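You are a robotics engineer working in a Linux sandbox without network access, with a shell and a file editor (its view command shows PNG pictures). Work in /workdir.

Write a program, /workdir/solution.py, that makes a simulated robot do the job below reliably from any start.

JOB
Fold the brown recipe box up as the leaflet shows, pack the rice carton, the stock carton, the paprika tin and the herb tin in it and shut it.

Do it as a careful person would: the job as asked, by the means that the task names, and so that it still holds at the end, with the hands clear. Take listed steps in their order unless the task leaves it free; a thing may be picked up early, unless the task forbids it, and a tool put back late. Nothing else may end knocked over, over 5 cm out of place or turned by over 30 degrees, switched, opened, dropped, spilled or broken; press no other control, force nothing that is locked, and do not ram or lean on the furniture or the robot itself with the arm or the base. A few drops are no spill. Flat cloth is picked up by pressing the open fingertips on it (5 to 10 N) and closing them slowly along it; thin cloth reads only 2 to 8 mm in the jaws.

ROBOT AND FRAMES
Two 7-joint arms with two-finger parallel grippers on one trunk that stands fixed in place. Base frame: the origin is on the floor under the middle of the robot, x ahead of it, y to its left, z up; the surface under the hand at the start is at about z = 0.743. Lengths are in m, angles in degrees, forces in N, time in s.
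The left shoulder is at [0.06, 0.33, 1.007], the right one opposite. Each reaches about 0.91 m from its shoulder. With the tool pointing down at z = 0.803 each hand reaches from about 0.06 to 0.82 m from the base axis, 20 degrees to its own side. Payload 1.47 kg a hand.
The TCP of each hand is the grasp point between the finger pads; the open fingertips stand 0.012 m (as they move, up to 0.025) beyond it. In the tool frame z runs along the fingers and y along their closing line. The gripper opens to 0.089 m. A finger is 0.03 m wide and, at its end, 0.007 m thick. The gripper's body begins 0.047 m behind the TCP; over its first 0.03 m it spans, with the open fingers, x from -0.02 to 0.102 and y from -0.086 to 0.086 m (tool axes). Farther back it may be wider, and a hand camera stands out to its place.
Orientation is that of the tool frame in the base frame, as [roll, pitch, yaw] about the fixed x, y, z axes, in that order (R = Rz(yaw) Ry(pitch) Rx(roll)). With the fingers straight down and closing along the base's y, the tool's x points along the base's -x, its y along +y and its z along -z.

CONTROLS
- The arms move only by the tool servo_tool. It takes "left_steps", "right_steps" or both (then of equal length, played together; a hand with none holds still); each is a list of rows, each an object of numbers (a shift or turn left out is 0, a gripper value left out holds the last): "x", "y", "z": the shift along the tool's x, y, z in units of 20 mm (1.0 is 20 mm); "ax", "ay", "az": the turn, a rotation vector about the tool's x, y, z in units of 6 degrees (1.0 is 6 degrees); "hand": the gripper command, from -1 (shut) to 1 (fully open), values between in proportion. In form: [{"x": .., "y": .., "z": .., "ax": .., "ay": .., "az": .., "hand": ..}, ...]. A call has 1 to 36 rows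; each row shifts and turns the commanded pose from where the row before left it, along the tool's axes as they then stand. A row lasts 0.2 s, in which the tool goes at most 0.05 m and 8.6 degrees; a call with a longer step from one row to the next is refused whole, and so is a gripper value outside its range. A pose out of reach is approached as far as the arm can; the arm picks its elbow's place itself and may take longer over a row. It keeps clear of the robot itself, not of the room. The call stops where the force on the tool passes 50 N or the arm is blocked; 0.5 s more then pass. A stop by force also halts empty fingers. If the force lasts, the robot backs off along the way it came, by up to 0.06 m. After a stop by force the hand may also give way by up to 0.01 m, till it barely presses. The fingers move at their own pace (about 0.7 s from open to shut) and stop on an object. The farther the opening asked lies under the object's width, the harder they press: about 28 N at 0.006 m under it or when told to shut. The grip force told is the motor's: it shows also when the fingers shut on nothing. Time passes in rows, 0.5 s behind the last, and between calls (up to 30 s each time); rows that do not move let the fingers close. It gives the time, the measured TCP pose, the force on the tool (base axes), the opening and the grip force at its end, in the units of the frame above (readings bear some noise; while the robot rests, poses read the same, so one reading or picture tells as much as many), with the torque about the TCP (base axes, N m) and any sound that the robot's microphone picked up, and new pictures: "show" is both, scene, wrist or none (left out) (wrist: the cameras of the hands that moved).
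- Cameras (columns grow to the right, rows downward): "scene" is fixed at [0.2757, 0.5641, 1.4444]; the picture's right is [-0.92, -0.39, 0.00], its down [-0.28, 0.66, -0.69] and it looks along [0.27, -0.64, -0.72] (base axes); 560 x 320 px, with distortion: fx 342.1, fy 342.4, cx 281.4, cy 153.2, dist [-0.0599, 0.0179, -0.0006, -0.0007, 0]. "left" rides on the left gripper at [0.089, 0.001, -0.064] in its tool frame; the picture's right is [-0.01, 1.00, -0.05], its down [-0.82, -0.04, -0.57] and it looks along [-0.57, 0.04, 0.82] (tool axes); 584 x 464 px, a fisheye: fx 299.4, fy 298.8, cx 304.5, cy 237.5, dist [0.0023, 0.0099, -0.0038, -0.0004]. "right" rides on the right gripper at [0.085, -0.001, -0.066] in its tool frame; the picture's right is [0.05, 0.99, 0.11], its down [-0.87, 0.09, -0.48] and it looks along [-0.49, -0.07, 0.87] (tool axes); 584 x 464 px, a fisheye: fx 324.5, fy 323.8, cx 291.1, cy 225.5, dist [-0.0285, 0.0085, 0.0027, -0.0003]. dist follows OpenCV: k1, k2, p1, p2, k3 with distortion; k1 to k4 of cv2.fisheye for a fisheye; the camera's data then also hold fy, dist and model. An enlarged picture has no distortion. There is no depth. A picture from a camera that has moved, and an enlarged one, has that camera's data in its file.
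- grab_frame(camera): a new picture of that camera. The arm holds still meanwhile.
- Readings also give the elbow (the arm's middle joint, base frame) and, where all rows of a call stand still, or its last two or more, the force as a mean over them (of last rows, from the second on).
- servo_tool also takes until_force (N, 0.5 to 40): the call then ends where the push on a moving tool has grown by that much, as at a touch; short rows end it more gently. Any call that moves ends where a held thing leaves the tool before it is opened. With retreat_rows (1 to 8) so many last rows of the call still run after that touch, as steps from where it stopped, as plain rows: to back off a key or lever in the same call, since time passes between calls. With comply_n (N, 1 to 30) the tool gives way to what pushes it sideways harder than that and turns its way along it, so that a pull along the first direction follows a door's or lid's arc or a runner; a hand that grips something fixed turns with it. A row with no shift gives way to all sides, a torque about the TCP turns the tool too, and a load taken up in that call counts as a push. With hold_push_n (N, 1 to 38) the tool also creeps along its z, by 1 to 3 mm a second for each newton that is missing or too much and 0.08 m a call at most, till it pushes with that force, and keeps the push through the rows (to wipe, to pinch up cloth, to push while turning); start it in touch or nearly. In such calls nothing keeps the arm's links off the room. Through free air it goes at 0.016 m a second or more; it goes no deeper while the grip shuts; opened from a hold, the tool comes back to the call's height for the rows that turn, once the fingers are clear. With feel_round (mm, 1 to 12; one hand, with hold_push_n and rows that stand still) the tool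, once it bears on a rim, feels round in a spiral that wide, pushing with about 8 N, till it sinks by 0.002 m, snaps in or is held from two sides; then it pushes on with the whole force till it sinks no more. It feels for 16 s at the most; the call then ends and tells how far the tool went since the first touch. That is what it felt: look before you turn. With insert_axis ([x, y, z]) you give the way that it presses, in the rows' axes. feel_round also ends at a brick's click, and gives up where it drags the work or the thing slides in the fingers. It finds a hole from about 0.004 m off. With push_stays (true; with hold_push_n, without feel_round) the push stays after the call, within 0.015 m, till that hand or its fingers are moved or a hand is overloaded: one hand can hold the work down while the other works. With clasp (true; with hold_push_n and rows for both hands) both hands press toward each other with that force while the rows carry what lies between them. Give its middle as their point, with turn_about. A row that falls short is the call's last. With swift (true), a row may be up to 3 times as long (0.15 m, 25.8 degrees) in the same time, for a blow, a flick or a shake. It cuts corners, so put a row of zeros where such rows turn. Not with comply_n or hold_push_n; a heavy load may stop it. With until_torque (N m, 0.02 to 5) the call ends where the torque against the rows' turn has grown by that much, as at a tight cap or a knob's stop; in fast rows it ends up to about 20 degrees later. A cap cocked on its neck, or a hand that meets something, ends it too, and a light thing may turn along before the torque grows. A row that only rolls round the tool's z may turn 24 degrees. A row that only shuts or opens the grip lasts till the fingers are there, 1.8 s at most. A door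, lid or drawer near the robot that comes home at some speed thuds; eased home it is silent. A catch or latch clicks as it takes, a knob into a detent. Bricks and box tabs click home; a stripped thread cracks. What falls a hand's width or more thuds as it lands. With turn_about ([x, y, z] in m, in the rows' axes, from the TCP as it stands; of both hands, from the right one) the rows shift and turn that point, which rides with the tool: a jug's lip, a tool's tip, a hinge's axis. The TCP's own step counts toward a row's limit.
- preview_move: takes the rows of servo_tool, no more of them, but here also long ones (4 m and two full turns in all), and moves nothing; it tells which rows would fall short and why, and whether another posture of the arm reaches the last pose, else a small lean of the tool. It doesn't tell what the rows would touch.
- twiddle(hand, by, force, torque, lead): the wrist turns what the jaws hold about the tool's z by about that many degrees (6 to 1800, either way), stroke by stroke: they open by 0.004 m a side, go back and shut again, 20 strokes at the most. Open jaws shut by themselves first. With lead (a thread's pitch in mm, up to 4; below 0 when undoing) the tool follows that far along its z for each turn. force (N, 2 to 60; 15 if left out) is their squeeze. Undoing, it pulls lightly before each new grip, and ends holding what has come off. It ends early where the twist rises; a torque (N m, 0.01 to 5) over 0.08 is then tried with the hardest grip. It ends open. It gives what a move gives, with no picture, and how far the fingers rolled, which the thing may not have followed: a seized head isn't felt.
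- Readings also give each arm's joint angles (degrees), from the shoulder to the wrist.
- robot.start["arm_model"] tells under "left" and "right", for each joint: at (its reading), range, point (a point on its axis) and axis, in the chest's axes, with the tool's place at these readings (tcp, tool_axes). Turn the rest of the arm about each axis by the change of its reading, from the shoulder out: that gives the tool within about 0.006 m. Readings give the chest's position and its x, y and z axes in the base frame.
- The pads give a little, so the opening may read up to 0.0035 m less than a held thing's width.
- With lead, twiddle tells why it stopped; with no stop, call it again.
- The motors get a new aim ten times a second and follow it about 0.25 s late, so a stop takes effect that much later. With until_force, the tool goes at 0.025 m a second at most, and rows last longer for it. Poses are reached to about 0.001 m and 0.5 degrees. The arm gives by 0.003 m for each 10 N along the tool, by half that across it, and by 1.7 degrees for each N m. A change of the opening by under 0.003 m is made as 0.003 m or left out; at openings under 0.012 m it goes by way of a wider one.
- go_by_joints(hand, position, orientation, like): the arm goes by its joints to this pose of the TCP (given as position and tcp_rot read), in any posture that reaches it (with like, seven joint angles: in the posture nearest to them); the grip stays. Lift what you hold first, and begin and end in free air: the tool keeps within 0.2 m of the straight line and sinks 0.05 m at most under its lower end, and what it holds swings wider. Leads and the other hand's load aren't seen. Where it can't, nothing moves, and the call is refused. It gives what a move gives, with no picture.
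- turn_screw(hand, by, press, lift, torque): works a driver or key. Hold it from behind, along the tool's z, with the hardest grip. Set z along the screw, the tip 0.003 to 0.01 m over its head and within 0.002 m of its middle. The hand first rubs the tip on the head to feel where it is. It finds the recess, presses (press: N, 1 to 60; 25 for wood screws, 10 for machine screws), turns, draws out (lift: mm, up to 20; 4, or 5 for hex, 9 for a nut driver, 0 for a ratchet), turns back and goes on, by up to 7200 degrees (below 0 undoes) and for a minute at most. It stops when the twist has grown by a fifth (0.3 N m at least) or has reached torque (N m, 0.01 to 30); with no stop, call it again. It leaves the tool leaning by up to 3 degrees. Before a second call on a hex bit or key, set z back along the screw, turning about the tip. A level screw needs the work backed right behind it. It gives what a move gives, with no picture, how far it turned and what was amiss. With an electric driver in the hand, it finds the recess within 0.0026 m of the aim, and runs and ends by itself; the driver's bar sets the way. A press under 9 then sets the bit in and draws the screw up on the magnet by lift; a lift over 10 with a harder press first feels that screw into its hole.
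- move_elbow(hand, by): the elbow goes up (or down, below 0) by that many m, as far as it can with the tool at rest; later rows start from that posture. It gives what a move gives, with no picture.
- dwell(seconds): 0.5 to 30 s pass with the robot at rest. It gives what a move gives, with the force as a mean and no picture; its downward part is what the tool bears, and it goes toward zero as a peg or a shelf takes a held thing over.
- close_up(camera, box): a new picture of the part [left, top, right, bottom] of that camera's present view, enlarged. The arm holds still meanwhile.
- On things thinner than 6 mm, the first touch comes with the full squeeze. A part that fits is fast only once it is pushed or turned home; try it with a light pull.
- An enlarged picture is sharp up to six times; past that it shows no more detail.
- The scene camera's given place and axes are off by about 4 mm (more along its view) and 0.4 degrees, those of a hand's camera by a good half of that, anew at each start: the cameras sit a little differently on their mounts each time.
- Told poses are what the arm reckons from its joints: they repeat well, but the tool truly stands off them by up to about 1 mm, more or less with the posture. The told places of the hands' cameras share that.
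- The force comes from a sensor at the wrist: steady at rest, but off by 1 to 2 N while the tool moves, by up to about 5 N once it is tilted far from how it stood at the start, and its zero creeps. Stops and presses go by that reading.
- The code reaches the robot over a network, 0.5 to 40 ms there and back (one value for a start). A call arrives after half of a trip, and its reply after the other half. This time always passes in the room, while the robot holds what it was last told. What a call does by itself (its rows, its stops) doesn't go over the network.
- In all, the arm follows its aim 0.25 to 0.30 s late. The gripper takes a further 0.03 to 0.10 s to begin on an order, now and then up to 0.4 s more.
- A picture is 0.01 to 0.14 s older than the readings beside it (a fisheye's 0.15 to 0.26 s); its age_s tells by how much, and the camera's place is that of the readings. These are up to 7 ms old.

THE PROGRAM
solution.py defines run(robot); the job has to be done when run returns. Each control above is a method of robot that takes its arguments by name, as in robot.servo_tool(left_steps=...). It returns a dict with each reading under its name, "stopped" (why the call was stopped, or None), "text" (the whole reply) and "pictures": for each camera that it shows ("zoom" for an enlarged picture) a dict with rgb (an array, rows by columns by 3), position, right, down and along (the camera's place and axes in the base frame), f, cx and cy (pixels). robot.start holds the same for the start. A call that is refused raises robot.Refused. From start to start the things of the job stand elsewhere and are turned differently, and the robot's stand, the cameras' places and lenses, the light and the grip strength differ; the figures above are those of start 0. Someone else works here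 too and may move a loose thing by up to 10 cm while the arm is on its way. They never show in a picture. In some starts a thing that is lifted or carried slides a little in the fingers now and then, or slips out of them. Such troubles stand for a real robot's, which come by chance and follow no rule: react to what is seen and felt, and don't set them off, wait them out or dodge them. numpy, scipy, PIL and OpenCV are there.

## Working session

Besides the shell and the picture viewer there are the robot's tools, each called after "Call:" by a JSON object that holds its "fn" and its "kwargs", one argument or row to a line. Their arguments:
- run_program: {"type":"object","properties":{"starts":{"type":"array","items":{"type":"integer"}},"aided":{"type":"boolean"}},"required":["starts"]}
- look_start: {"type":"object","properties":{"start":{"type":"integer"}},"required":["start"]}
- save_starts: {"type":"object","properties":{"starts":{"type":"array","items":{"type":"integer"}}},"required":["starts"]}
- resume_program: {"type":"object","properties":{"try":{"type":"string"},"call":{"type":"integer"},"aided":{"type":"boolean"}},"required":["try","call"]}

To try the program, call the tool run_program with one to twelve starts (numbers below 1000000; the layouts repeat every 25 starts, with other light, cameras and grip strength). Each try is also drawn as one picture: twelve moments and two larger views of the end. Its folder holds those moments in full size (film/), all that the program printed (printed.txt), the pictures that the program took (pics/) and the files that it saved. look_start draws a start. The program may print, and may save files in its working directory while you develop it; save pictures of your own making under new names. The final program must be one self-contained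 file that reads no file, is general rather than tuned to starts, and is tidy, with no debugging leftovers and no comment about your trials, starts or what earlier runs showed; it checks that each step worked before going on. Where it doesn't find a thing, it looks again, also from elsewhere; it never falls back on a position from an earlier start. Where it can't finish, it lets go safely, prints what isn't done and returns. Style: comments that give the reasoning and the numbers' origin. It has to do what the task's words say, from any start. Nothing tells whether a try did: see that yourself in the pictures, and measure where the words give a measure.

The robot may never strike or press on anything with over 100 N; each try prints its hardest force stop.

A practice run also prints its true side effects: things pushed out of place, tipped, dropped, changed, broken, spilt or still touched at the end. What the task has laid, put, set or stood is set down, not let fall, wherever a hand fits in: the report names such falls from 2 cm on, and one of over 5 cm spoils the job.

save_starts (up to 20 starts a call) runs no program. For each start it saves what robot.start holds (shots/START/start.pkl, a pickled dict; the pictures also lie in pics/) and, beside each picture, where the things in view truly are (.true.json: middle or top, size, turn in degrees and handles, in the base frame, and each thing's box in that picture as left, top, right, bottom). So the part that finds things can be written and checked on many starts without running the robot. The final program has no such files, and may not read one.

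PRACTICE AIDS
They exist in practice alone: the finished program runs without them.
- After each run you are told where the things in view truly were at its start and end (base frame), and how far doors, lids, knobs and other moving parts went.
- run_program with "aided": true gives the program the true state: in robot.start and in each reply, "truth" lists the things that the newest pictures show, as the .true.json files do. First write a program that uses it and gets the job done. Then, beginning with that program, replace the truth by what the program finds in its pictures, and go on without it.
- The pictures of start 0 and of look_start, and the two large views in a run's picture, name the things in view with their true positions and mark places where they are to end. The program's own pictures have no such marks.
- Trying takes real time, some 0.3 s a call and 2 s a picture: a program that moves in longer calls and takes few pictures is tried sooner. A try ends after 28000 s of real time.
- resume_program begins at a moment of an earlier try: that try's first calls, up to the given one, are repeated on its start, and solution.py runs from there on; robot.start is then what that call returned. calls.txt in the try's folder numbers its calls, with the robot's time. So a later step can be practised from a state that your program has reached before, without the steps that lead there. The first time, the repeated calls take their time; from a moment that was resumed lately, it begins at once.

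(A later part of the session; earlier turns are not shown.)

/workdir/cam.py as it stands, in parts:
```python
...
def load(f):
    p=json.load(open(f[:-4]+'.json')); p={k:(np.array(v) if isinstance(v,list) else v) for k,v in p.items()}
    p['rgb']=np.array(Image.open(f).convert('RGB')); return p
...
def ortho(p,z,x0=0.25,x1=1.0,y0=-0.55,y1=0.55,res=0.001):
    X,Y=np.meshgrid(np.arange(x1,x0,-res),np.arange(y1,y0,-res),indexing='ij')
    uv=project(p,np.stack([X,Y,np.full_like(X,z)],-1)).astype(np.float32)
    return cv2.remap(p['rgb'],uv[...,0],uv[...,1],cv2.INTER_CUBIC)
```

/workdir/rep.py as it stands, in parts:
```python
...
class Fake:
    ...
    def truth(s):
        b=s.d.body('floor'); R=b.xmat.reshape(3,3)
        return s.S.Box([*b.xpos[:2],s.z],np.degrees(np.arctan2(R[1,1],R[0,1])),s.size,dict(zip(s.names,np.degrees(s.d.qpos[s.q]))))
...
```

```bash
cd /workdir && cat src/b_box.py && cat rep.py
```

```text
# ---------------------------------------------------------------- the box

CARD = 0.003


def cut_pattern(length, width, height):
    """The flat blank that the leaflet draws, for a box of that size. Coordinates: u along the
    box's length to the right, v from the front wall toward the lid, from the floor's middle.
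    Gives {panel: (parent, a point of its crease, the way it points from there, outline)}.
    The allowances are the die's: one card thickness for each layer that a panel has to pass."""
    a, b = length / 2, width / 2
    ear, lid = a - 0.0035, a - 0.0112
    rim = b + height
    nose = rim + width - 0.003
    ear_end, wing, tuck = ear + b - 0.0045, 0.85 * height, 0.9 * height
    inner, inner_end = a + height + 0.007, a + 2 * height + 0.0057

    def both(half):
        return half + [(-u, v) for u, v in half[::-1]]

    panels = {
        "floor": (None, (0, 0), (0, 1), both([(a, -b), (a, b)])),
        "front": ("floor", (0, -b), (0, -1), both([(ear, -rim), (ear, -b)])),
        "back": ("floor", (0, b), (0, 1), both([(ear, b), (ear, rim)])),
        "lid": ("back", (0, rim), (0, 1), both([(lid, rim), (lid, nose)])),
        "tuck": ("lid", (0, nose), (0, 1), both([
            (lid - 0.003, nose), (lid - 0.004, nose + tuck - 0.02),
            (lid - 0.010, nose + tuck - 0.006), (lid - 0.024, nose + tuck)])),
    }
    for hand, s in SIDE.items():
        half = {
            "outer": ("floor", a, [(a, -b - 0.001), (a + height, -b - 0.001),
                                   (a + height, b + 0.001), (a, b + 0.001)]),
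            "top": (hand + " outer", a + height, [(a + height, 0.0025 - b), (inner, 0.0025 - b),
                                                  (inner, b - 0.0025), (a + height, b - 0.0025)]),
            "inner": (hand + " top", inner, [(inner, 0.0025 - b), (inner_end, 0.006 - b),
                                             (inner_end, b - 0.006), (inner, b - 0.0025)]),
            "wing": ("lid", lid, [(lid, rim + 0.003), (lid + 0.15 * wing, rim + 0.0045),
                                  (lid + 0.45 * wing, rim + 0.11 * width),
                                  (lid + 0.72 * wing, rim + 0.24 * width),
                                  (lid + wing, rim + 0.44 * width), (lid + wing, nose - 0.027),
                                  (lid, nose - 0.008)]),
        }
        for wall, t in (("front", -1), ("back", 1)):
            outline = [(ear, b + 0.0035), (ear_end, b + 0.003), (ear_end, rim - 0.018),
                       (ear + 0.6 * (ear_end - ear), rim - 0.0045), (ear, rim - 0.002)]
            half[wall + " ear"] = (wall, ear, [(u, t * v) for u, v in outline[::t]])
        for name, (parent, crease, outline) in half.items():
            panels[f"{hand} {name}"] = (parent, (s * crease, 0), (s, 0), [(s * u, v) for u, v in outline[::s]])
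    return panels


class Box:
    """Where the box lies, how large it is and how far each crease is folded (degrees).
    Its origin is on the table under the floor's middle; at heading 0 the lid points along x."""

    def __init__(self, origin, heading, size, folds=None):
        self.origin, self.heading = np.array(origin, float), float(heading)
        self.length, self.width, self.height = self.size = tuple(size)
        self.folds = dict(folds or {})

    @property
    def axes(self):
        return turn(UP, self.heading - 90)

    def way(self, hand, out, back, up):
        """A direction, with the first coordinate counted toward that hand's own side."""
        return self.axes @ vec(SIDE[hand] * out, back, up)

    def at(self, hand, out, back, up):
        return self.origin + self.way(hand, out, back, up)

    def pose(self, hand, tip, lean=(0, 0), spin=0, opening=0.0):
        """The hand with the middle of its fingertips at a point, leaning (outward, backward)."""
        axes = hand_axes(hand, self.way(hand, *lean, 0), spin - SIDE[hand] * self.heading)
        return Pose(tip - axes[:, 2] * tip_reach(opening), axes, opening)

    def panels(self):
        """{panel: (outline of its middle plane, normal of its inner face)} in the base frame."""
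        frames, placed = {None: (self.axes, self.origin + UP * CARD / 2)}, {}
        for name, (parent, crease, way, outline) in cut_pattern(*self.size).items():
            r, t = frames[parent]
            fold = turn((way[1], -way[0], 0), self.folds.get(name, 0.0))
            crease = vec(*crease, 0)
            r, t = frames[name] = r @ fold, t + r @ (crease - fold @ crease)
            placed[name] = np.array(outline) @ r[:, :2].T + t, r[:, 2]
        return placed


"""my own rough physics stand-in of box + hands, for clearance checks (dev only)"""
import mujoco, numpy as np, cv2, types
from scipy.spatial.transform import Rotation as Rot
from scipy.spatial import ConvexHull
def load(*parts):
    m=types.ModuleType('S'); src=''.join(open(f'/workdir/src/{p}.py').read() for p in parts)
    open('/tmp/S.py','w').write(src); exec(compile(src,'/tmp/S.py','exec'),m.__dict__); return m
def bx(x,y,z): return [(a,b,c) for a in x for b in y for c in z]
def ring(rx,ry,z,x0=0,n=12,p=1): return [(x0+rx*np.sign(np.cos(t))*abs(np.cos(t))**p,ry*np.sign(np.sin(t))*abs(np.sin(t))**p,z) for t in np.arange(n)*2*np.pi/n]
BODY={'body':ring(25,52,-48,3,16,.5)+ring(32,52,-100,1,16,.6)+ring(38,47,-152,0,16,.8),'wrist':ring(40,40,-152)+ring(42,42,-290),'plug':bx((-9,9),(-54,0),(-176,-158)),
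 'mic':bx((-57,-30),(-20,20),(-121,-84)),'cam':[(x,y,z) for y in(-15,15) for x,z in((74,-78),(100,-58),(114,-84),(90,-102))],'rod':bx((34,38),(-5,5),(-130,-118))+bx((82,86),(-5,5),(-98,-86))}
def FING(s): return {'pad':bx((-15.5,15.5),(0,s*6.5),(-41,0))+bx((-8.5,8.5),(s*13,),(-41,-9)),
   'link':bx((-14,14),(s*2,s*15),(-50,-41))+bx((-9,9),(s*22,s*32),(-67,-57))}
def KN(s): return bx((-6.5,6.5),(s*28,s*52),(-75,-62))
class Fake:
    class Refused(Exception): pass
    def __init__(s,S,box,edge=None,items=(),frac=0.5,strength=1.0,mu_f=0.8,mu_c=0.4,folded=False,seed=0):
        s.S=S; s.size=box.size; s.z=box.origin[2]; s.frac=frac; s.rng=np.random.default_rng(seed)
        P=S.cut_pattern(*box.size); s.P=P; meshes=[]; s.verts={}
        def geom(name,v,extra):
            v=np.array(v,float); s.verts[name]=v
            meshes.append(f'<mesh name="{name}" vertex="{" ".join("%.5f"%x for x in v.ravel())}"/>'); return f'<geom name="{name}" type="mesh" mesh="{name}" {extra}/>'
        s.clen={}
        def body(n):
            par,c,w,o=P[n]; o=np.array(o)
            on=o[np.abs((o-c)@w)<1e-6]; s.clen[n]=np.linalg.norm(on[0]-on[-1]) if par else 0
            q=Rot.from_matrix(box.axes).as_quat(scalar_first=True)
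            x=f'<body name="{n}"'+(f' pos="{box.origin[0]} {box.origin[1]} {s.z+0.0015}" quat="{q[0]} {q[1]} {q[2]} {q[3]}"><joint type="free" armature="0.00002"/>' if par is None else
              f'><joint name="{n}" pos="{c[0]} {c[1]} 0" axis="{w[1]} {-w[0]} 0" armature="0.00004" damping="{0.02*s.clen[n]}" stiffness="1" frictionloss="{0.1*s.clen[n]*strength}" range="-170 175"/>')
            x+=geom(n,[(u,v,z) for u,v in o for z in(-.0014,.0014)],f'density="150" friction="{mu_c}" contype="1" conaffinity="15"')
            return x+''.join(body(k) for k in P if P[k][0]==n)+'</body>'
        xml=body('floor'); eq=''; act=''
        for i,h in enumerate(S.HANDS):
            y=0.2-0.4*i; at=f'friction="{mu_f}" contype="{2<<i}" conaffinity="{9+(4>>i)}" density="0"'
            xml+=f'<body name="m{h}" mocap="true" pos="0.44 {y} 1.03" quat="0 0 1 0"/><body name="{h}" gravcomp="1" pos="0.44 {y} 1.03" quat="0 0 1 0"><freejoint/><inertial pos="0 0 0" mass="1" diaginertia=".01 .01 .01"/>'
            for k,v in BODY.items(): xml+=geom(f'{h[0].upper()}.{k}',np.array(v)/1000,at)
            for sg in(-1,1):
                for k,G in(('f',FING(sg)),('k',{'kn':KN(sg)})):
                    xml+=f'<body gravcomp="1"><inertial pos="0 0 0" mass=".05" diaginertia=".0001 .0001 .0001"/><joint name="{h}{k}y{sg}" type="slide" axis="0 {sg} 0" armature=".3" damping="60"/><joint name="{h}{k}z{sg}" type="slide" axis="0 0 1" armature=".3" damping="100"/>'
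                    xml+=''.join(geom(f'{h[0].upper()}.{n}{"-+"[sg>0]}',np.array(v)/1000,at) for n,v in G.items())+'</body>'
                    act+=f'<position name="{h}{k}y{sg}" joint="{h}{k}y{sg}" kp="20000" forcerange="-24 24"/><position name="{h}{k}z{sg}" joint="{h}{k}z{sg}" kp="40000"/>'
            eq+=f'<weld body1="m{h}" body2="{h}" solref="-2400 -90" solimp=".5 .5 .001"/><joint joint1="{h}fy1" joint2="{h}fy-1" solref=".003 1"/>'
            eq+=''.join(f'<joint name="{h} {k}" joint1="{h} {k}" polycoef="1.5708 0 0 0 0" active="false" solref=".004 1" solimp=".99 .99 .001"/>' for k in('outer','top','inner'))
        for n,p,sz,m in items: xml+=f'<body name="{n}" pos="{p[0]} {p[1]} {p[2]}"><freejoint/>'+geom(n,bx(*[(-a/2,a/2) for a in sz]),f'mass="{m}" friction=".4" contype="1" conaffinity="15"')+'</body>'
        edge=box.origin[0]-box.width/2-0.03 if edge is None else edge; s.edge=edge
        s.m=m=mujoco.MjModel.from_xml_string(f'<mujoco><option timestep="0.001" integrator="implicitfast" cone="elliptic" impratio="10"/><default><geom solref=".003 1" solimp=".97 .995 .0005"/></default><asset>{"".join(meshes)}</asset><worldbody><geom name="table" type="box" size=".4 .5 .02" pos="{edge+.4} 0 {s.z-.02}" friction=".35" contype="8" conaffinity="7"/>{xml}</worldbody><equality>{eq}</equality><actuator>{act}</actuator></mujoco>')
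        s.d=d=mujoco.MjData(m); s.names=[n for n in P if n!='floor']; s.j=np.array([m.joint(n).id for n in s.names]); s.q=m.jnt_qposadr[s.j]
        s.My=np.array([s.clen[n] for n in s.names])*1.05*strength; s.peak=np.zeros(len(s.j)); s.rest=np.zeros(len(s.j))
        s.cmd={h:(d.mocap_pos[i].copy(),np.diag([-1.,1,-1])) for i,h in enumerate(S.HANDS)}; s.w={h:.089 for h in S.HANDS}; s.wa=dict(s.w)
        s.locked={h:False for h in S.HANDS}; s.sound=''
        if folded:
            for i,n in enumerate(s.names):
                if n in('front','back') or n.split()[-1] in('ear','outer','top','inner'):
                    d.qpos[s.q[i]]=np.pi/2; s.peak[i]=np.radians(130 if n in('front','back') else 160 if 'ear' in n else 90); s.rest[i]=s.peak[i]*.52
        s.hg={h:[g for g in range(m.ngeom) if m.geom(g).name[:2]==h[0].upper()+'.'] for h in S.HANDS}
        s.og=[g for g in range(m.ngeom) if m.geom(g).name[1]!='.']; s.gn=[m.geom(g).name for g in range(m.ngeom)]
        s.ai={h:[(m.actuator(f'{h}{k}y{sg}').id,m.actuator(f'{h}{k}z{sg}').id,k) for sg in(-1,1) for k in 'fk'] for h in S.HANDS}
        s.fq={h:m.joint(h+'fy1').qposadr[0] for h in S.HANDS}
        s.near={}; s.touch={}; s.frames=[]; s.calls=0
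        for i in range(50): s.tick()
        s.start=s.reply()
    def tick(s):
        m,d=s.m,s.d; a=d.qpos[s.q]; e=np.radians(12)
        s.peak=np.maximum(s.peak,abs(a)); span=np.maximum(e,s.peak*(1.04-s.frac))
        s.rest=np.clip(s.rest,a-span,a+span); s.rest+=np.where(s.peak>2*e,np.maximum(0,a*(s.frac+.09)-s.rest),0)*.01/20
        m.jnt_stiffness[s.j]=s.My/span; m.qpos_spring[s.q]=s.rest
        for h in s.w:
            s.wa[h]+=np.clip(s.w[h]-s.wa[h],-.0013,.0013); w=min(.089,max(0,2*d.qpos[s.fq[h]]))
            for iy,iz,k in s.ai[h]:
                d.ctrl[iy]=s.wa[h]/2-(.001 if s.w[h]<1e-4 else 0) if k=='f' else .032*np.sin(w/.089*1.3)/np.sin(1.3); d.ctrl[iz]=s.S.tip_reach(w) if k=='f' else .0242-.02*(w/.089)**1.5
            if not s.locked[h]:
                o,t,i=(np.degrees(a[s.names.index(f'{h} {k}')]) for k in('outer','top','inner'))
                if t+i>177 and abs(o-90)<8:
                    s.locked[h]=True; s.sound='click'
                    for k in('outer','top','inner'): d.eq_active[m.equality(f'{h} {k}').id]=1
        mujoco.mj_step(m,d,10)
    def forces(s):
        F={h:np.zeros(3) for h in s.w}; f=np.zeros(6); pair={}
        for i,c in enumerate(s.d.contact):
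            for k,sg in((0,-1),(1,1)):
                n=s.gn[c.geom[k]]
                if n[1]=='.':
                    mujoco.mj_contactForce(s.m,s.d,i,f); F['left' if n[0]=='L' else 'right']+=sg*c.frame.reshape(3,3).T@f[:3]
                    key=(n.rstrip('+-'),s.gn[c.geom[1-k]].rstrip('+-')); pair[key]=pair.get(key,0)+f[0]
        for k,v in pair.items(): s.touch[k]=max(s.touch.get(k,0),v)
        return F
    def watch(s):
        m,d=s.m,s.d; s.forces()
        for A,B in((s.hg['left'],s.hg['right']+s.og),(s.hg['right'],s.og)):
            for a in A:
                for b in B:
                    if 'pad' in s.gn[a] and s.gn[b][1]!='.': continue
                    if np.linalg.norm(d.geom_xpos[a]-d.geom_xpos[b])>m.geom_rbound[a]+m.geom_rbound[b]+.03: continue
                    x=mujoco.mj_geomDistance(m,d,a,b,.03,None); k=(s.gn[a].rstrip('+-'),s.gn[b].rstrip('+-'))
                    if x!=0: s.near[k]=min(s.near.get(k,1),x)
    def reply(s,stopped=None):
        r={'stopped':stopped,'text':'','time_s':s.d.time}; F=s.forces()
        if s.sound: r['sound']=s.sound; s.sound=''
        for h in s.w:
            b=s.d.body(h); r[h+'_position']=b.xpos.copy(); r[h+'_tcp_rot']=Rot.from_matrix(b.xmat.reshape(3,3)).as_euler('xyz',degrees=True)
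            r[h+'_force']=F[h]+s.rng.normal(0,.1,3); r[h+'_width']=max(0,2*s.d.qpos[s.fq[h]])
        return r
    def servo_tool(s,left_steps,right_steps,until_force=None,show=None):
        s.calls+=1; F0=s.forces()
        for rows in zip(left_steps,right_steps):
            leg=[]
            for h,r in zip(s.w,rows):
                p,R=s.cmd[h]; dp=R@[r['x'],r['y'],r['z']]*.02; w=np.radians([r['ax'],r['ay'],r['az']])*6
                assert np.linalg.norm(dp)<.0501 and np.linalg.norm(w)<np.radians(8.61)
                s.w[h]=(r['hand']+1)/2*.089; s.cmd[h]=p+dp,R@Rot.from_rotvec(w).as_matrix(); leg.append((p,R,dp,w))
            n=20 if not until_force else max(20,int(max(np.linalg.norm(l[2]) for l in leg)/.00025))
            if all(np.linalg.norm(l[2])+np.linalg.norm(l[3])<1e-6 for l in leg): n=max(n,int(max(abs(s.w[h]-s.wa[h]) for h in s.w)/.0013))
            T=np.arange(1,n+1)/n; Q=[(Rot.from_matrix(R)*Rot.from_rotvec(T[:,None]*w)).as_quat(scalar_first=True) for p,R,dp,w in leg]
            for k in range(n):
                for i,(p,R,dp,w) in enumerate(leg): s.d.mocap_pos[i]=p+dp*T[k]; s.d.mocap_quat[i]=Q[i][k]
                s.tick()
                if until_force and any(np.linalg.norm(f-F0[h])>until_force for h,f in s.forces().items()):
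                    for i,h in enumerate(s.w): b=s.d.body(h); s.cmd[h]=b.xpos.copy(),b.xmat.reshape(3,3).copy(); s.d.mocap_pos[i]=b.xpos
                    for k in range(25): s.tick()
                    return s.reply('touch')
            s.watch()
        for k in range(25): s.tick()
        return s.reply()
    def truth(s):
        b=s.d.body('floor'); R=b.xmat.reshape(3,3)
        return s.S.Box([*b.xpos[:2],s.z],np.degrees(np.arctan2(R[1,1],R[0,1])),s.size,dict(zip(s.names,np.degrees(s.d.qpos[s.q]))))
    def report(s,tag,lim=0.008):
        t=s.truth(); sh=lambda n:''.join(w[0] for w in n.split()) if ' ' in n else n
        print(f'[{tag}] t={s.d.time:.0f}',(t.origin[:2]*1000).round(1),'%.1f'%t.heading,'tilt%.0f'%np.degrees(np.arccos(min(1,s.d.body('floor').xmat[8]))),' '.join(f'{sh(k)}={v:.0f}' for k,v in t.folds.items() if abs(v)>1.5))
        print('    touch',' '.join(f'{a}/{sh(b)}:{v:.1f}' for (a,b),v in s.touch.items() if v>.05),'| near',' '.join(f'{a}/{sh(b)}:{v*1000:.0f}' for (a,b),v in s.near.items() if v<(lim*2.5 if b[1]=='.' else lim)))
        s.near={}; s.touch={}; s.snap(tag)
    def snap(s,tag=''):
        m,d=s.m,s.d; c=s.d.body('floor').xpos+[0,0,.09]; ims=[]
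        for az,el in((180,20),(100,10),(180,89)):
            e=np.array([np.cos(np.radians(az))*np.cos(np.radians(el)),np.sin(np.radians(az))*np.cos(np.radians(el)),np.sin(np.radians(el))]); r=np.cross([0,0,1],e); r/=np.linalg.norm(r); M=np.array([r,np.cross(r,e),e])
            im=np.full((260,330,3),255,np.uint8); zb=np.full(im.shape[:2],-9.); yy,xx=np.mgrid[:260,:330]
            for g in range(1,m.ngeom):
                i=m.geom_dataid[g]; V=m.mesh_vert[m.mesh_vertadr[i]:][:m.mesh_vertnum[i]]@d.geom_xmat[g].reshape(3,3).T+d.geom_xpos[g]; V=(V-c)@M.T*750+[165,130,0]
                col=np.array({'L.':(230,150,150),'R.':(150,220,150)}.get(s.gn[g][:2],(110,170,220))); H=ConvexHull(V)
                for f,q in zip(H.simplices,H.equations):
                    if q[2]<.02: continue
                    k=np.zeros(zb.shape,np.uint8); cv2.fillConvexPoly(k,V[f,:2].round().astype(np.int32),1); k=np.nonzero(k)
                    z=np.clip(-(q[0]*k[1]+q[1]*k[0]+q[3])/q[2],V[f,2].min(),V[f,2].max())/1000; ok=z>zb[k]; k=(k[0][ok],k[1][ok]); zb[k]=z[ok]; im[k]=col*(.6+.4*(q[:3]@[.4,-.6,.69]))
            ims.append(im)
        im=np.hstack(ims); cv2.putText(im,tag,(3,14),0,.5,(0,0,0)); s.frames.append(im)
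    def film(s,f='/workdir/v/r.png',sel=None):
        F=s.frames if sel is None else [s.frames[i] for i in sel]
        F=F+[F[0]*0+255]*(len(F)%2); cv2.imwrite(f,np.vstack([np.hstack(F[i:i+2]) for i in range(0,len(F),2)]))
```

```bash
cd /workdir && cat exp/base.py && cat exp/e7.py && cat tr.py cam.py mont.py && ls runs start0/pics
```

```text
import numpy as np, cv2, pickle
from scipy.spatial.transform import Rotation as Rot
np.set_printoptions(precision=4, suppress=True, linewidth=200)
HANDS=('left','right')
def unit(v):
    v=np.asarray(v,float); return v/np.linalg.norm(v)
def rot(axis,deg): return Rot.from_rotvec(unit(axis)*np.radians(deg)).as_matrix()
def frame(z,x):
    z=unit(z); x=np.asarray(x,float); x=unit(x-z*(x@z)); return np.column_stack([x,np.cross(z,x),z])
DOWN=frame([0,0,-1],[-1,0,0])
class Rig:
    def __init__(s,robot):
        s.robot=robot; s.r=robot.start; s.n=0; s.cmd={h:s.pose(h) for h in HANDS}
    def pose(s,h):
        return np.array(s.r[h+'_position']), Rot.from_euler('xyz',s.r[h+'_tcp_rot'],degrees=True).as_matrix()
    def force(s,h): return np.array(s.r[h+'_force'])
    def rows(s,h,poses):
        p,R=s.cmd[h]; out=[]
        for q,Q,g in poses:
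            d=R.T@(q-p)/0.02; a=np.degrees(Rot.from_matrix(R.T@Q).as_rotvec())/6
            row=dict(zip(('x','y','z','ax','ay','az'),map(float,[*d,*a])))
            if g is not None: row['hand']=float(np.clip(g/0.089*2-1,-1,1))
            out.append(row); p,R=q,Q
        return out
    def play(s,paths,**kw):
        n=max(len(v) for v in paths.values())
        paths={h:paths.get(h,[(*s.cmd[h],None)]) for h in HANDS}
        paths={h:list(v)+[v[-1]]*(n-len(v)) for h,v in paths.items()}
        for i in range(0,n,36):
            s.r=s.robot.servo_tool(**{h+'_steps':s.rows(h,v[i:i+36]) for h,v in paths.items()},**kw); s.n+=1
            for h,v in paths.items():
                s.cmd[h]=v[i:i+36][-1][:2]
                if s.r['stopped'] or h+' hand out of reach' in s.r['text']: s.cmd[h]=s.pose(h)
            if 'out of reach' in s.r['text']: print('call',s.n,[l for l in s.r['text'].split('\n') if 'out of reach' in l])
            if s.r['stopped']:
                if 'as was asked' not in s.r['stopped']: print('call',s.n,'STOP',s.r['stopped'])
                break
        return s.r
    def line(s,a,b,g=None,step=0.04,turn=8,n=1):
        (p,R),(q,Q)=a[:2],b[:2]; q=np.asarray(q,float); w=Rot.from_matrix(R.T@Q).as_rotvec()
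        n=int(max(n,np.ceil(np.linalg.norm(q-p)/step),np.ceil(np.degrees(np.linalg.norm(w))/turn)))
        return [(p+(q-p)*k/n,R@Rot.from_rotvec(w*k/n).as_matrix(),g) for k in range(1,n+1)]
    def go(s,h,p,R=None,g=None,step=0.04,**kw):
        a=s.cmd[h]
        return s.play({h:s.line(a,(p,a[1] if R is None else R),g,step)},**kw)
    def go2(s,l,r,step=0.04,**kw):
        return s.play({h:s.line(s.cmd[h],t,t[2] if len(t)>2 else None,step) for h,t in zip(HANDS,(l,r))},**kw)
    def pic(s,c):
        s.n+=1; r=s.robot.grab_frame(camera=c); s.truth=r.get('truth'); return r['pictures'][c]
    def zoom(s,c,box):
        s.n+=1; r=s.robot.close_up(camera=c,box=[int(b) for b in box]); s.truth=r.get('truth'); return r['pictures']['zoom']
    def say(s,h,tag=''):
        r=s.r; print(s.n,tag,'t',r['time_s'],h,r[h+'_position'],r[h+'_tcp_rot'],'F',r[h+'_force'],'w',r[h+'_width'],r.get('sound',''))
def project(p,P):
    P=np.asarray(P,float); d=P-p['position']
    x,y,z=d@p['right'],d@p['down'],d@p['along']
    k=p.get('dist'); m=p.get('model')
    if m=='fisheye':
        r=np.hypot(x,y)+1e-12; t=np.arctan2(r,z); t2=t*t
        s=t*(1+t2*(k[0]+t2*(k[1]+t2*(k[2]+t2*k[3]))))/r
        u,v=x*s,y*s
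    else:
        u,v=x/z,y/z
    return np.stack([p['f']*u+p['cx'],p.get('fy',p['f'])*v+p['cy']],-1)
def look(g,P,size=0.2,tag=''):
    c=g.scene; uv=project(c,P); r=size*c['f']/((np.asarray(P)-c['position'])@c['along'])
    b=[max(0,uv[0]-r*1.7),max(0,uv[1]-r),min(560,uv[0]+r*1.7),min(320,uv[1]+r)]
    g.zoom('scene',b)
    if g.truth:
        sh=lambda n:''.join(w[0] for w in n.split()[3:]) if n!='brown recipe box lid' else 'lid'
        print(g.n,tag,' '.join('%s=%.0f'%(sh(t['name']),t['now']) for t in g.truth if 'now' in t and abs(t['now'])>0.5),[(t['centre'],t['yaw'],t['tilt']) for t in g.truth if t['name']=='brown recipe box'])
TIP=0.0245
class Box:
    def __init__(s,truth,H,yaw=None):
        b=[t for t in truth if t['name']=='brown recipe box'][0]
        a=np.radians(b['yaw'] if yaw is None else yaw); s.L,s.W=b['size'][:2]; s.H=H
        s.R=np.array([[np.cos(a),-np.sin(a),0],[np.sin(a),np.cos(a),0],[0,0,1]]); s.c=np.array([*b['centre'][:2],b['centre'][2]-0.0015])
    def P(s,u,v,w): return s.c+s.R@np.array([u,v,w])
    def pose(s,uvw,z,x,pt=(0,0,TIP),g=None):
        R=s.R@frame(z,x); return s.P(*uvw)-R@np.array(pt),R,g
    def loc(s,pose,pt=(0,0,TIP)): return s.R.T@(pose[0]+pose[1]@np.array(pt)-s.c)
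def sd(a): return np.sin(np.radians(a))
def cd(a): return np.cos(np.radians(a))
def rep(g,B,h,tag='',pt=(0,0,TIP)):
    extra=[l for l in g.r['text'].split('\n') if not l.startswith(('time','left_','right_','chest','left joints','right joints','stopped'))]
    print(g.n,tag,h,(B.loc(g.pose(h),pt)*1000).round(1),'F',(B.R.T@g.force(h)).round(1),*extra)
def press(g,h,d,F,k=2500,maxstep=0.002,n=12):
    d=unit(d); f0=0
    for i in range(n):
        f=-g.force(h)@d
        if abs(f-F)<0.2*F+0.3: break
        g.go(h,g.cmd[h][0]+d*np.clip((F-f)/k,-maxstep,maxstep))
    return f
def angles(g,P,size=0.1):
    c=g.scene; uv=project(c,P); r=size*c['f']/((np.asarray(P)-c['position'])@c['along'])
    g.zoom('scene',[max(0,uv[0]-r*1.7),max(0,uv[1]-r),min(560,uv[0]+r*1.7),min(320,uv[1]+r)])
    sh=lambda n:''.join(w[0] for w in n.split()[3:]) if n!='brown recipe box lid' else 'lid'
    return {sh(t['name']):t['now'] for t in g.truth if 'now' in t}
def run(robot):
    g=Rig(robot); g.scene=g.pic('scene'); B=Box(g.truth,0.063)
    L,W,H=B.L,B.W,B.H
    hz=[-sd(25),0,-cd(25)]
    g.r=robot.servo_tool(left_steps=[{}]);g.cmd['right']=g.pose('right')
    g.go('right',g.cmd['right'][0]+[0,0,0.02])
    g.go('right',*B.pose((0.05,0.03,0.005),hz,[0,-1,0]),step=0.02)
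    press(g,'right',[0,0,-1],22,maxstep=0.008); rep(g,B,'right','hold')
    x=[0,-1,0]; pt=(-0.015,0,TIP-0.001)
    r=0.052
    def arc(a):
        e=40+max(0,a-125)*0.8
        return B.pose((-0.04,-W/2-r*cd(a)-0.0015*sd(a),0.0015+r*sd(a)-0.0015*cd(a)),[0,cd(e),-sd(e)],x,pt)
    a0=60; g.go('left',*arc(a0))
    for a in (100,100,100,100,100,55,128,55,128,128,128,128,55,150,60,165,60,172,140,110,60):
        g.play({'left':[arc(b) for b in np.linspace(a0,a,int(abs(a-a0)/8)+2 if a!=a0 else 36)[1:]]}); a0=a
        F=B.R.T@g.force('left'); p=B.loc(g.pose('left'),pt); A=angles(g,B.P(0,-0.08,0.03)).get('fw',np.nan)
        print(a,'fw',A,'F',F.round(1),'Fn %.2f'%(-F[1]*sd(A)-F[2]*cd(A)),g.r['time_s'])
    g.r=robot.dwell(seconds=25); g.n+=1; look(g,B.P(0,-0.08,0.03),0.1)
import json,pickle
def truth(i):
    T={}
    for c in ('scene','left','right'):
        for t in json.load(open(f'/workdir/shots/{i}/pics/000_{c}.true.json'))['things']:
            T[t['name']]=t
    return T
def start(i): return pickle.load(open(f'/workdir/shots/{i}/start.pkl','rb'))
import numpy as np, cv2, json
from PIL import Image
def load(f):
    p=json.load(open(f[:-4]+'.json')); p={k:(np.array(v) if isinstance(v,list) else v) for k,v in p.items()}
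    p['rgb']=np.array(Image.open(f).convert('RGB')); return p
def project(p,P):
    P=np.asarray(P,float); d=P-p['position']
    x,y,z=d@p['right'],d@p['down'],d@p['along']
    k=p.get('dist'); m=p.get('model')
    if m=='fisheye':
        r=np.hypot(x,y)+1e-12; t=np.arctan2(r,z); t2=t*t
        s=t*(1+t2*(k[0]+t2*(k[1]+t2*(k[2]+t2*k[3]))))/r
        u,v=x*s,y*s; ok=t<1.35
    else:
        ok=z>1e-3; z=np.where(ok,z,1); u,v=x/z,y/z
        if k is not None:
            r2=u*u+v*v; ok&=r2<1.6; s=1+r2*(k[0]+r2*(k[1]+r2*k[4]))
            u,v=u*s+2*k[2]*u*v+k[3]*(r2+2*u*u), v*s+k[2]*(r2+2*v*v)+2*k[3]*u*v
    uv=np.stack([p['f']*u+p['cx'],p.get('fy',p['f'])*v+p['cy']],-1)
    return np.where(ok[...,None],uv,-1e4)
def ortho(p,z,x0=0.25,x1=1.0,y0=-0.55,y1=0.55,res=0.001):
    X,Y=np.meshgrid(np.arange(x1,x0,-res),np.arange(y1,y0,-res),indexing='ij')
    uv=project(p,np.stack([X,Y,np.full_like(X,z)],-1)).astype(np.float32)
    return cv2.remap(p['rgb'],uv[...,0],uv[...,1],cv2.INTER_CUBIC)
import sys
from PIL import Image, ImageDraw
def mont(files,out,cols=3,scale=1.0):
    ims=[Image.open(f).convert('RGB') for f in files]
    ims=[im.resize((int(im.width*scale),int(im.height*scale)),Image.LANCZOS) for im in ims]
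    w=max(i.width for i in ims);h=max(i.height for i in ims)
    rows=(len(ims)+cols-1)//cols
    W=Image.new('RGB',(w*cols,h*rows))
    for i,im in enumerate(ims):
        ImageDraw.Draw(im).text((3,3),files[i].split('/')[-1],fill=(255,255,0))
        W.paste(im,((i%cols)*w,(i//cols)*h))
    W.save(out)
if __name__=='__main__':
    mont(sys.argv[4:],sys.argv[1],int(sys.argv[2]),float(sys.argv[3]))
runs:
003_start0
004_start24
005_start24
006_start1
007_start24
008_start24
009_start24
010_start24
011_start24
012_start24
013_start24
014_start24

start0/pics:
000_left.json
000_left.png
000_right.json
000_right.png
000_scene.json
000_scene.png
```

View /workdir/start0/pics/000_scene.png

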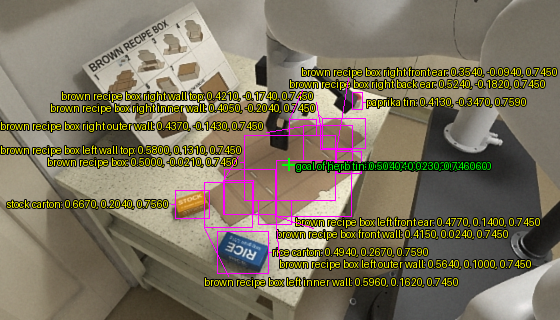

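```bash
cd /workdir && cat > o3.py <<'E'
import cam,tr,numpy as np,cv2,sys
from PIL import Image
ims=[]
for i in map(int,sys.argv[1:]):
    T=tr.truth(i); b=T['brown recipe box']; z=b['centre'][2]
    p=cam.load(f'shots/{i}/pics/000_scene.png')
    im=cam.ortho(p,z,0.22,1.0,-0.5,0.5,0.0025).copy()
    cv2.putText(im,str(i),(3,14),0,.5,(255,0,0)); ims.append(im)
while len(ims)%4: ims.append(ims[0]*0)
Image.fromarray(np.vstack([np.hstack(ims[k:k+4]) for k in range(0,len(ims),4)])).save('v/a.png')
E
python o3.py 0 1 2 3 4 5 6 7 8 9 10 11; ls runs/003_start0/pics runs/004_start24/pics; cat shots/24/pics/000_scene.true.json | head -c 3000
```

```text
runs/003_start0/pics:
000_left.json
000_left.png
000_right.json
000_right.png
000_scene.json
000_scene.png
001_zoom.json
001_zoom.png
002_zoom.json
002_zoom.png
003_zoom.json
003_zoom.png
004_zoom.json
004_zoom.png
005_zoom.json
005_zoom.png

runs/004_start24/pics:
000_left.json
000_left.png
000_right.json
000_right.png
000_scene.json
000_scene.png
003_left.json
003_left.png
004_zoom.json
004_zoom.png
006_left.json
006_left.png
007_zoom.json
007_zoom.png
010_left.json
010_left.png
011_zoom.json
011_zoom.png
013_zoom.json
013_zoom.png
015_zoom.json
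015_zoom.png
016_left.json
016_left.png
017_scene.json
017_scene.png
{"time_s": 0.0, "things": [{"name": "brown recipe box", "centre": [0.54, -0.01, 0.74], "size": [0.208, 0.137, 0.003], "yaw": -92.0, "tilt": 0, "foot_top_z": [0.739, 0.742], "box": [261, 158, 325, 208]}, {"name": "rice carton", "centre": [0.478, 0.331, 0.754], "size": [0.049, 0.097, 0.031], "yaw": -102.0, "tilt": 0, "foot_top_z": [0.739, 0.77], "box": [254, 250, 304, 292]}, {"name": "brown recipe box inside", "top": [0.544, -0.01, 0.742], "size": [0.164, 0.11], "yaw": -92.0}, {"name": "stock carton", "centre": [0.523, -0.268, 0.751], "size": [0.037, 0.066, 0.025], "yaw": -84.0, "tilt": 0, "foot_top_z": [0.739, 0.764], "box": [309, 132, 328, 145]}, {"name": "paprika tin", "centre": [0.677, 0.293, 0.753], "size": [0.051, 0.051, 0.028], "yaw": -62.0, "tilt": 0, "foot_top_z": [0.739, 0.767], "box": [194, 226, 216, 249]}, {"name": "herb tin", "centre": [0.773, -0.233, 0.753], "size": [0.051, 0.051, 0.028], "yaw": -84.0, "tilt": 0, "foot_top_z": [0.739, 0.767], "box": [243, 124, 257, 138]}, {"name": "brown recipe box right front ear", "centre": [0.437, -0.138, 0.74], "handles": [[0.44, -0.163, 0.74]], "moves": "turns", "axis": [-1.0, 0.03, 0.0], "pivot": [0.436, -0.107, 0.74], "now": -0.0, "shut_open": [90.0, 0.0], "box": [326, 157, 345, 171]}, {"name": "brown recipe box right outer wall", "centre": [0.536, -0.146, 0.74], "moves": "turns", "axis": [-1.0, 0.03, 0.0], "pivot": [0.536, -0.114, 0.74], "now": 0.0, "shut_open": [90.0, 0.0], "box": [284, 148, 330, 167]}, {"name": "brown recipe box right wall top", "centre": [0.534, -0.181, 0.74], "moves": "turns", "axis": [-1.0, 0.03, 0.0], "pivot": [0.535, -0.177, 0.74], "now": 0.0, "shut_open": [90.0, 0.0], "box": [292, 148, 329, 156]}, {"name": "brown recipe box front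 wall", "centre": [0.44, -0.006, 0.74], "moves": "turns", "axis": [0.03, 1.0, 0.0], "pivot": [0.471, -0.007, 0.74], "now": 0.0, "shut_open": [90.0, 0.0], "box": [307, 167, 344, 213]}, {"name": "brown recipe box right inner wall", "centre": [0.533, -0.215, 0.74], "handles": [[0.533, -0.238, 0.74]], "moves": "turns", "axis": [-1.0, 0.03, 0.0], "pivot": [0.534, -0.184, 0.74], "now": 0.0, "shut_open": [90.0, 0.0], "box": [292, 139, 332, 155]}, {"name": "brown recipe box right back ear", "centre": [0.634, -0.144, 0.74], "handles": [[0.63, -0.169, 0.74]], "moves": "turns", "axis": [-1.0, 0.03, 0.0], "pivot": [0.637, -0.113, 0.74], "now": 0.0, "shut_open": [90.0, 0.0], "box": [267, 146, 289, 159]}, {"name": "brown recipe box left front ear", "centre": [0.445, 0.125, 0.74], "handles": [[0.45, 0.15, 0.74]], "moves": "turns", "axis": [1.0, -0.03, 0.0], "pivot": [0.442, 0.094, 0.74], "now": -0.0, "shut_open": [90.0, 0.0], "box": [302, 207, 329, 228]}, {"name": "brown recipe box back wall", "centre": [0.64, -0.013, 0.74], "moves": "turns", "axis": [-0.03, -1.0, 0.0], "pivot": [0.608, -0.012, 0.74], "now": -0.0, "shut_open": [90.0, 0.0], "box": [241, 155, 284, 196]}, {"name": "brown recipe box left inner wall", "centre": [0.546, 0.196, 0.74], "handles": [[0
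```

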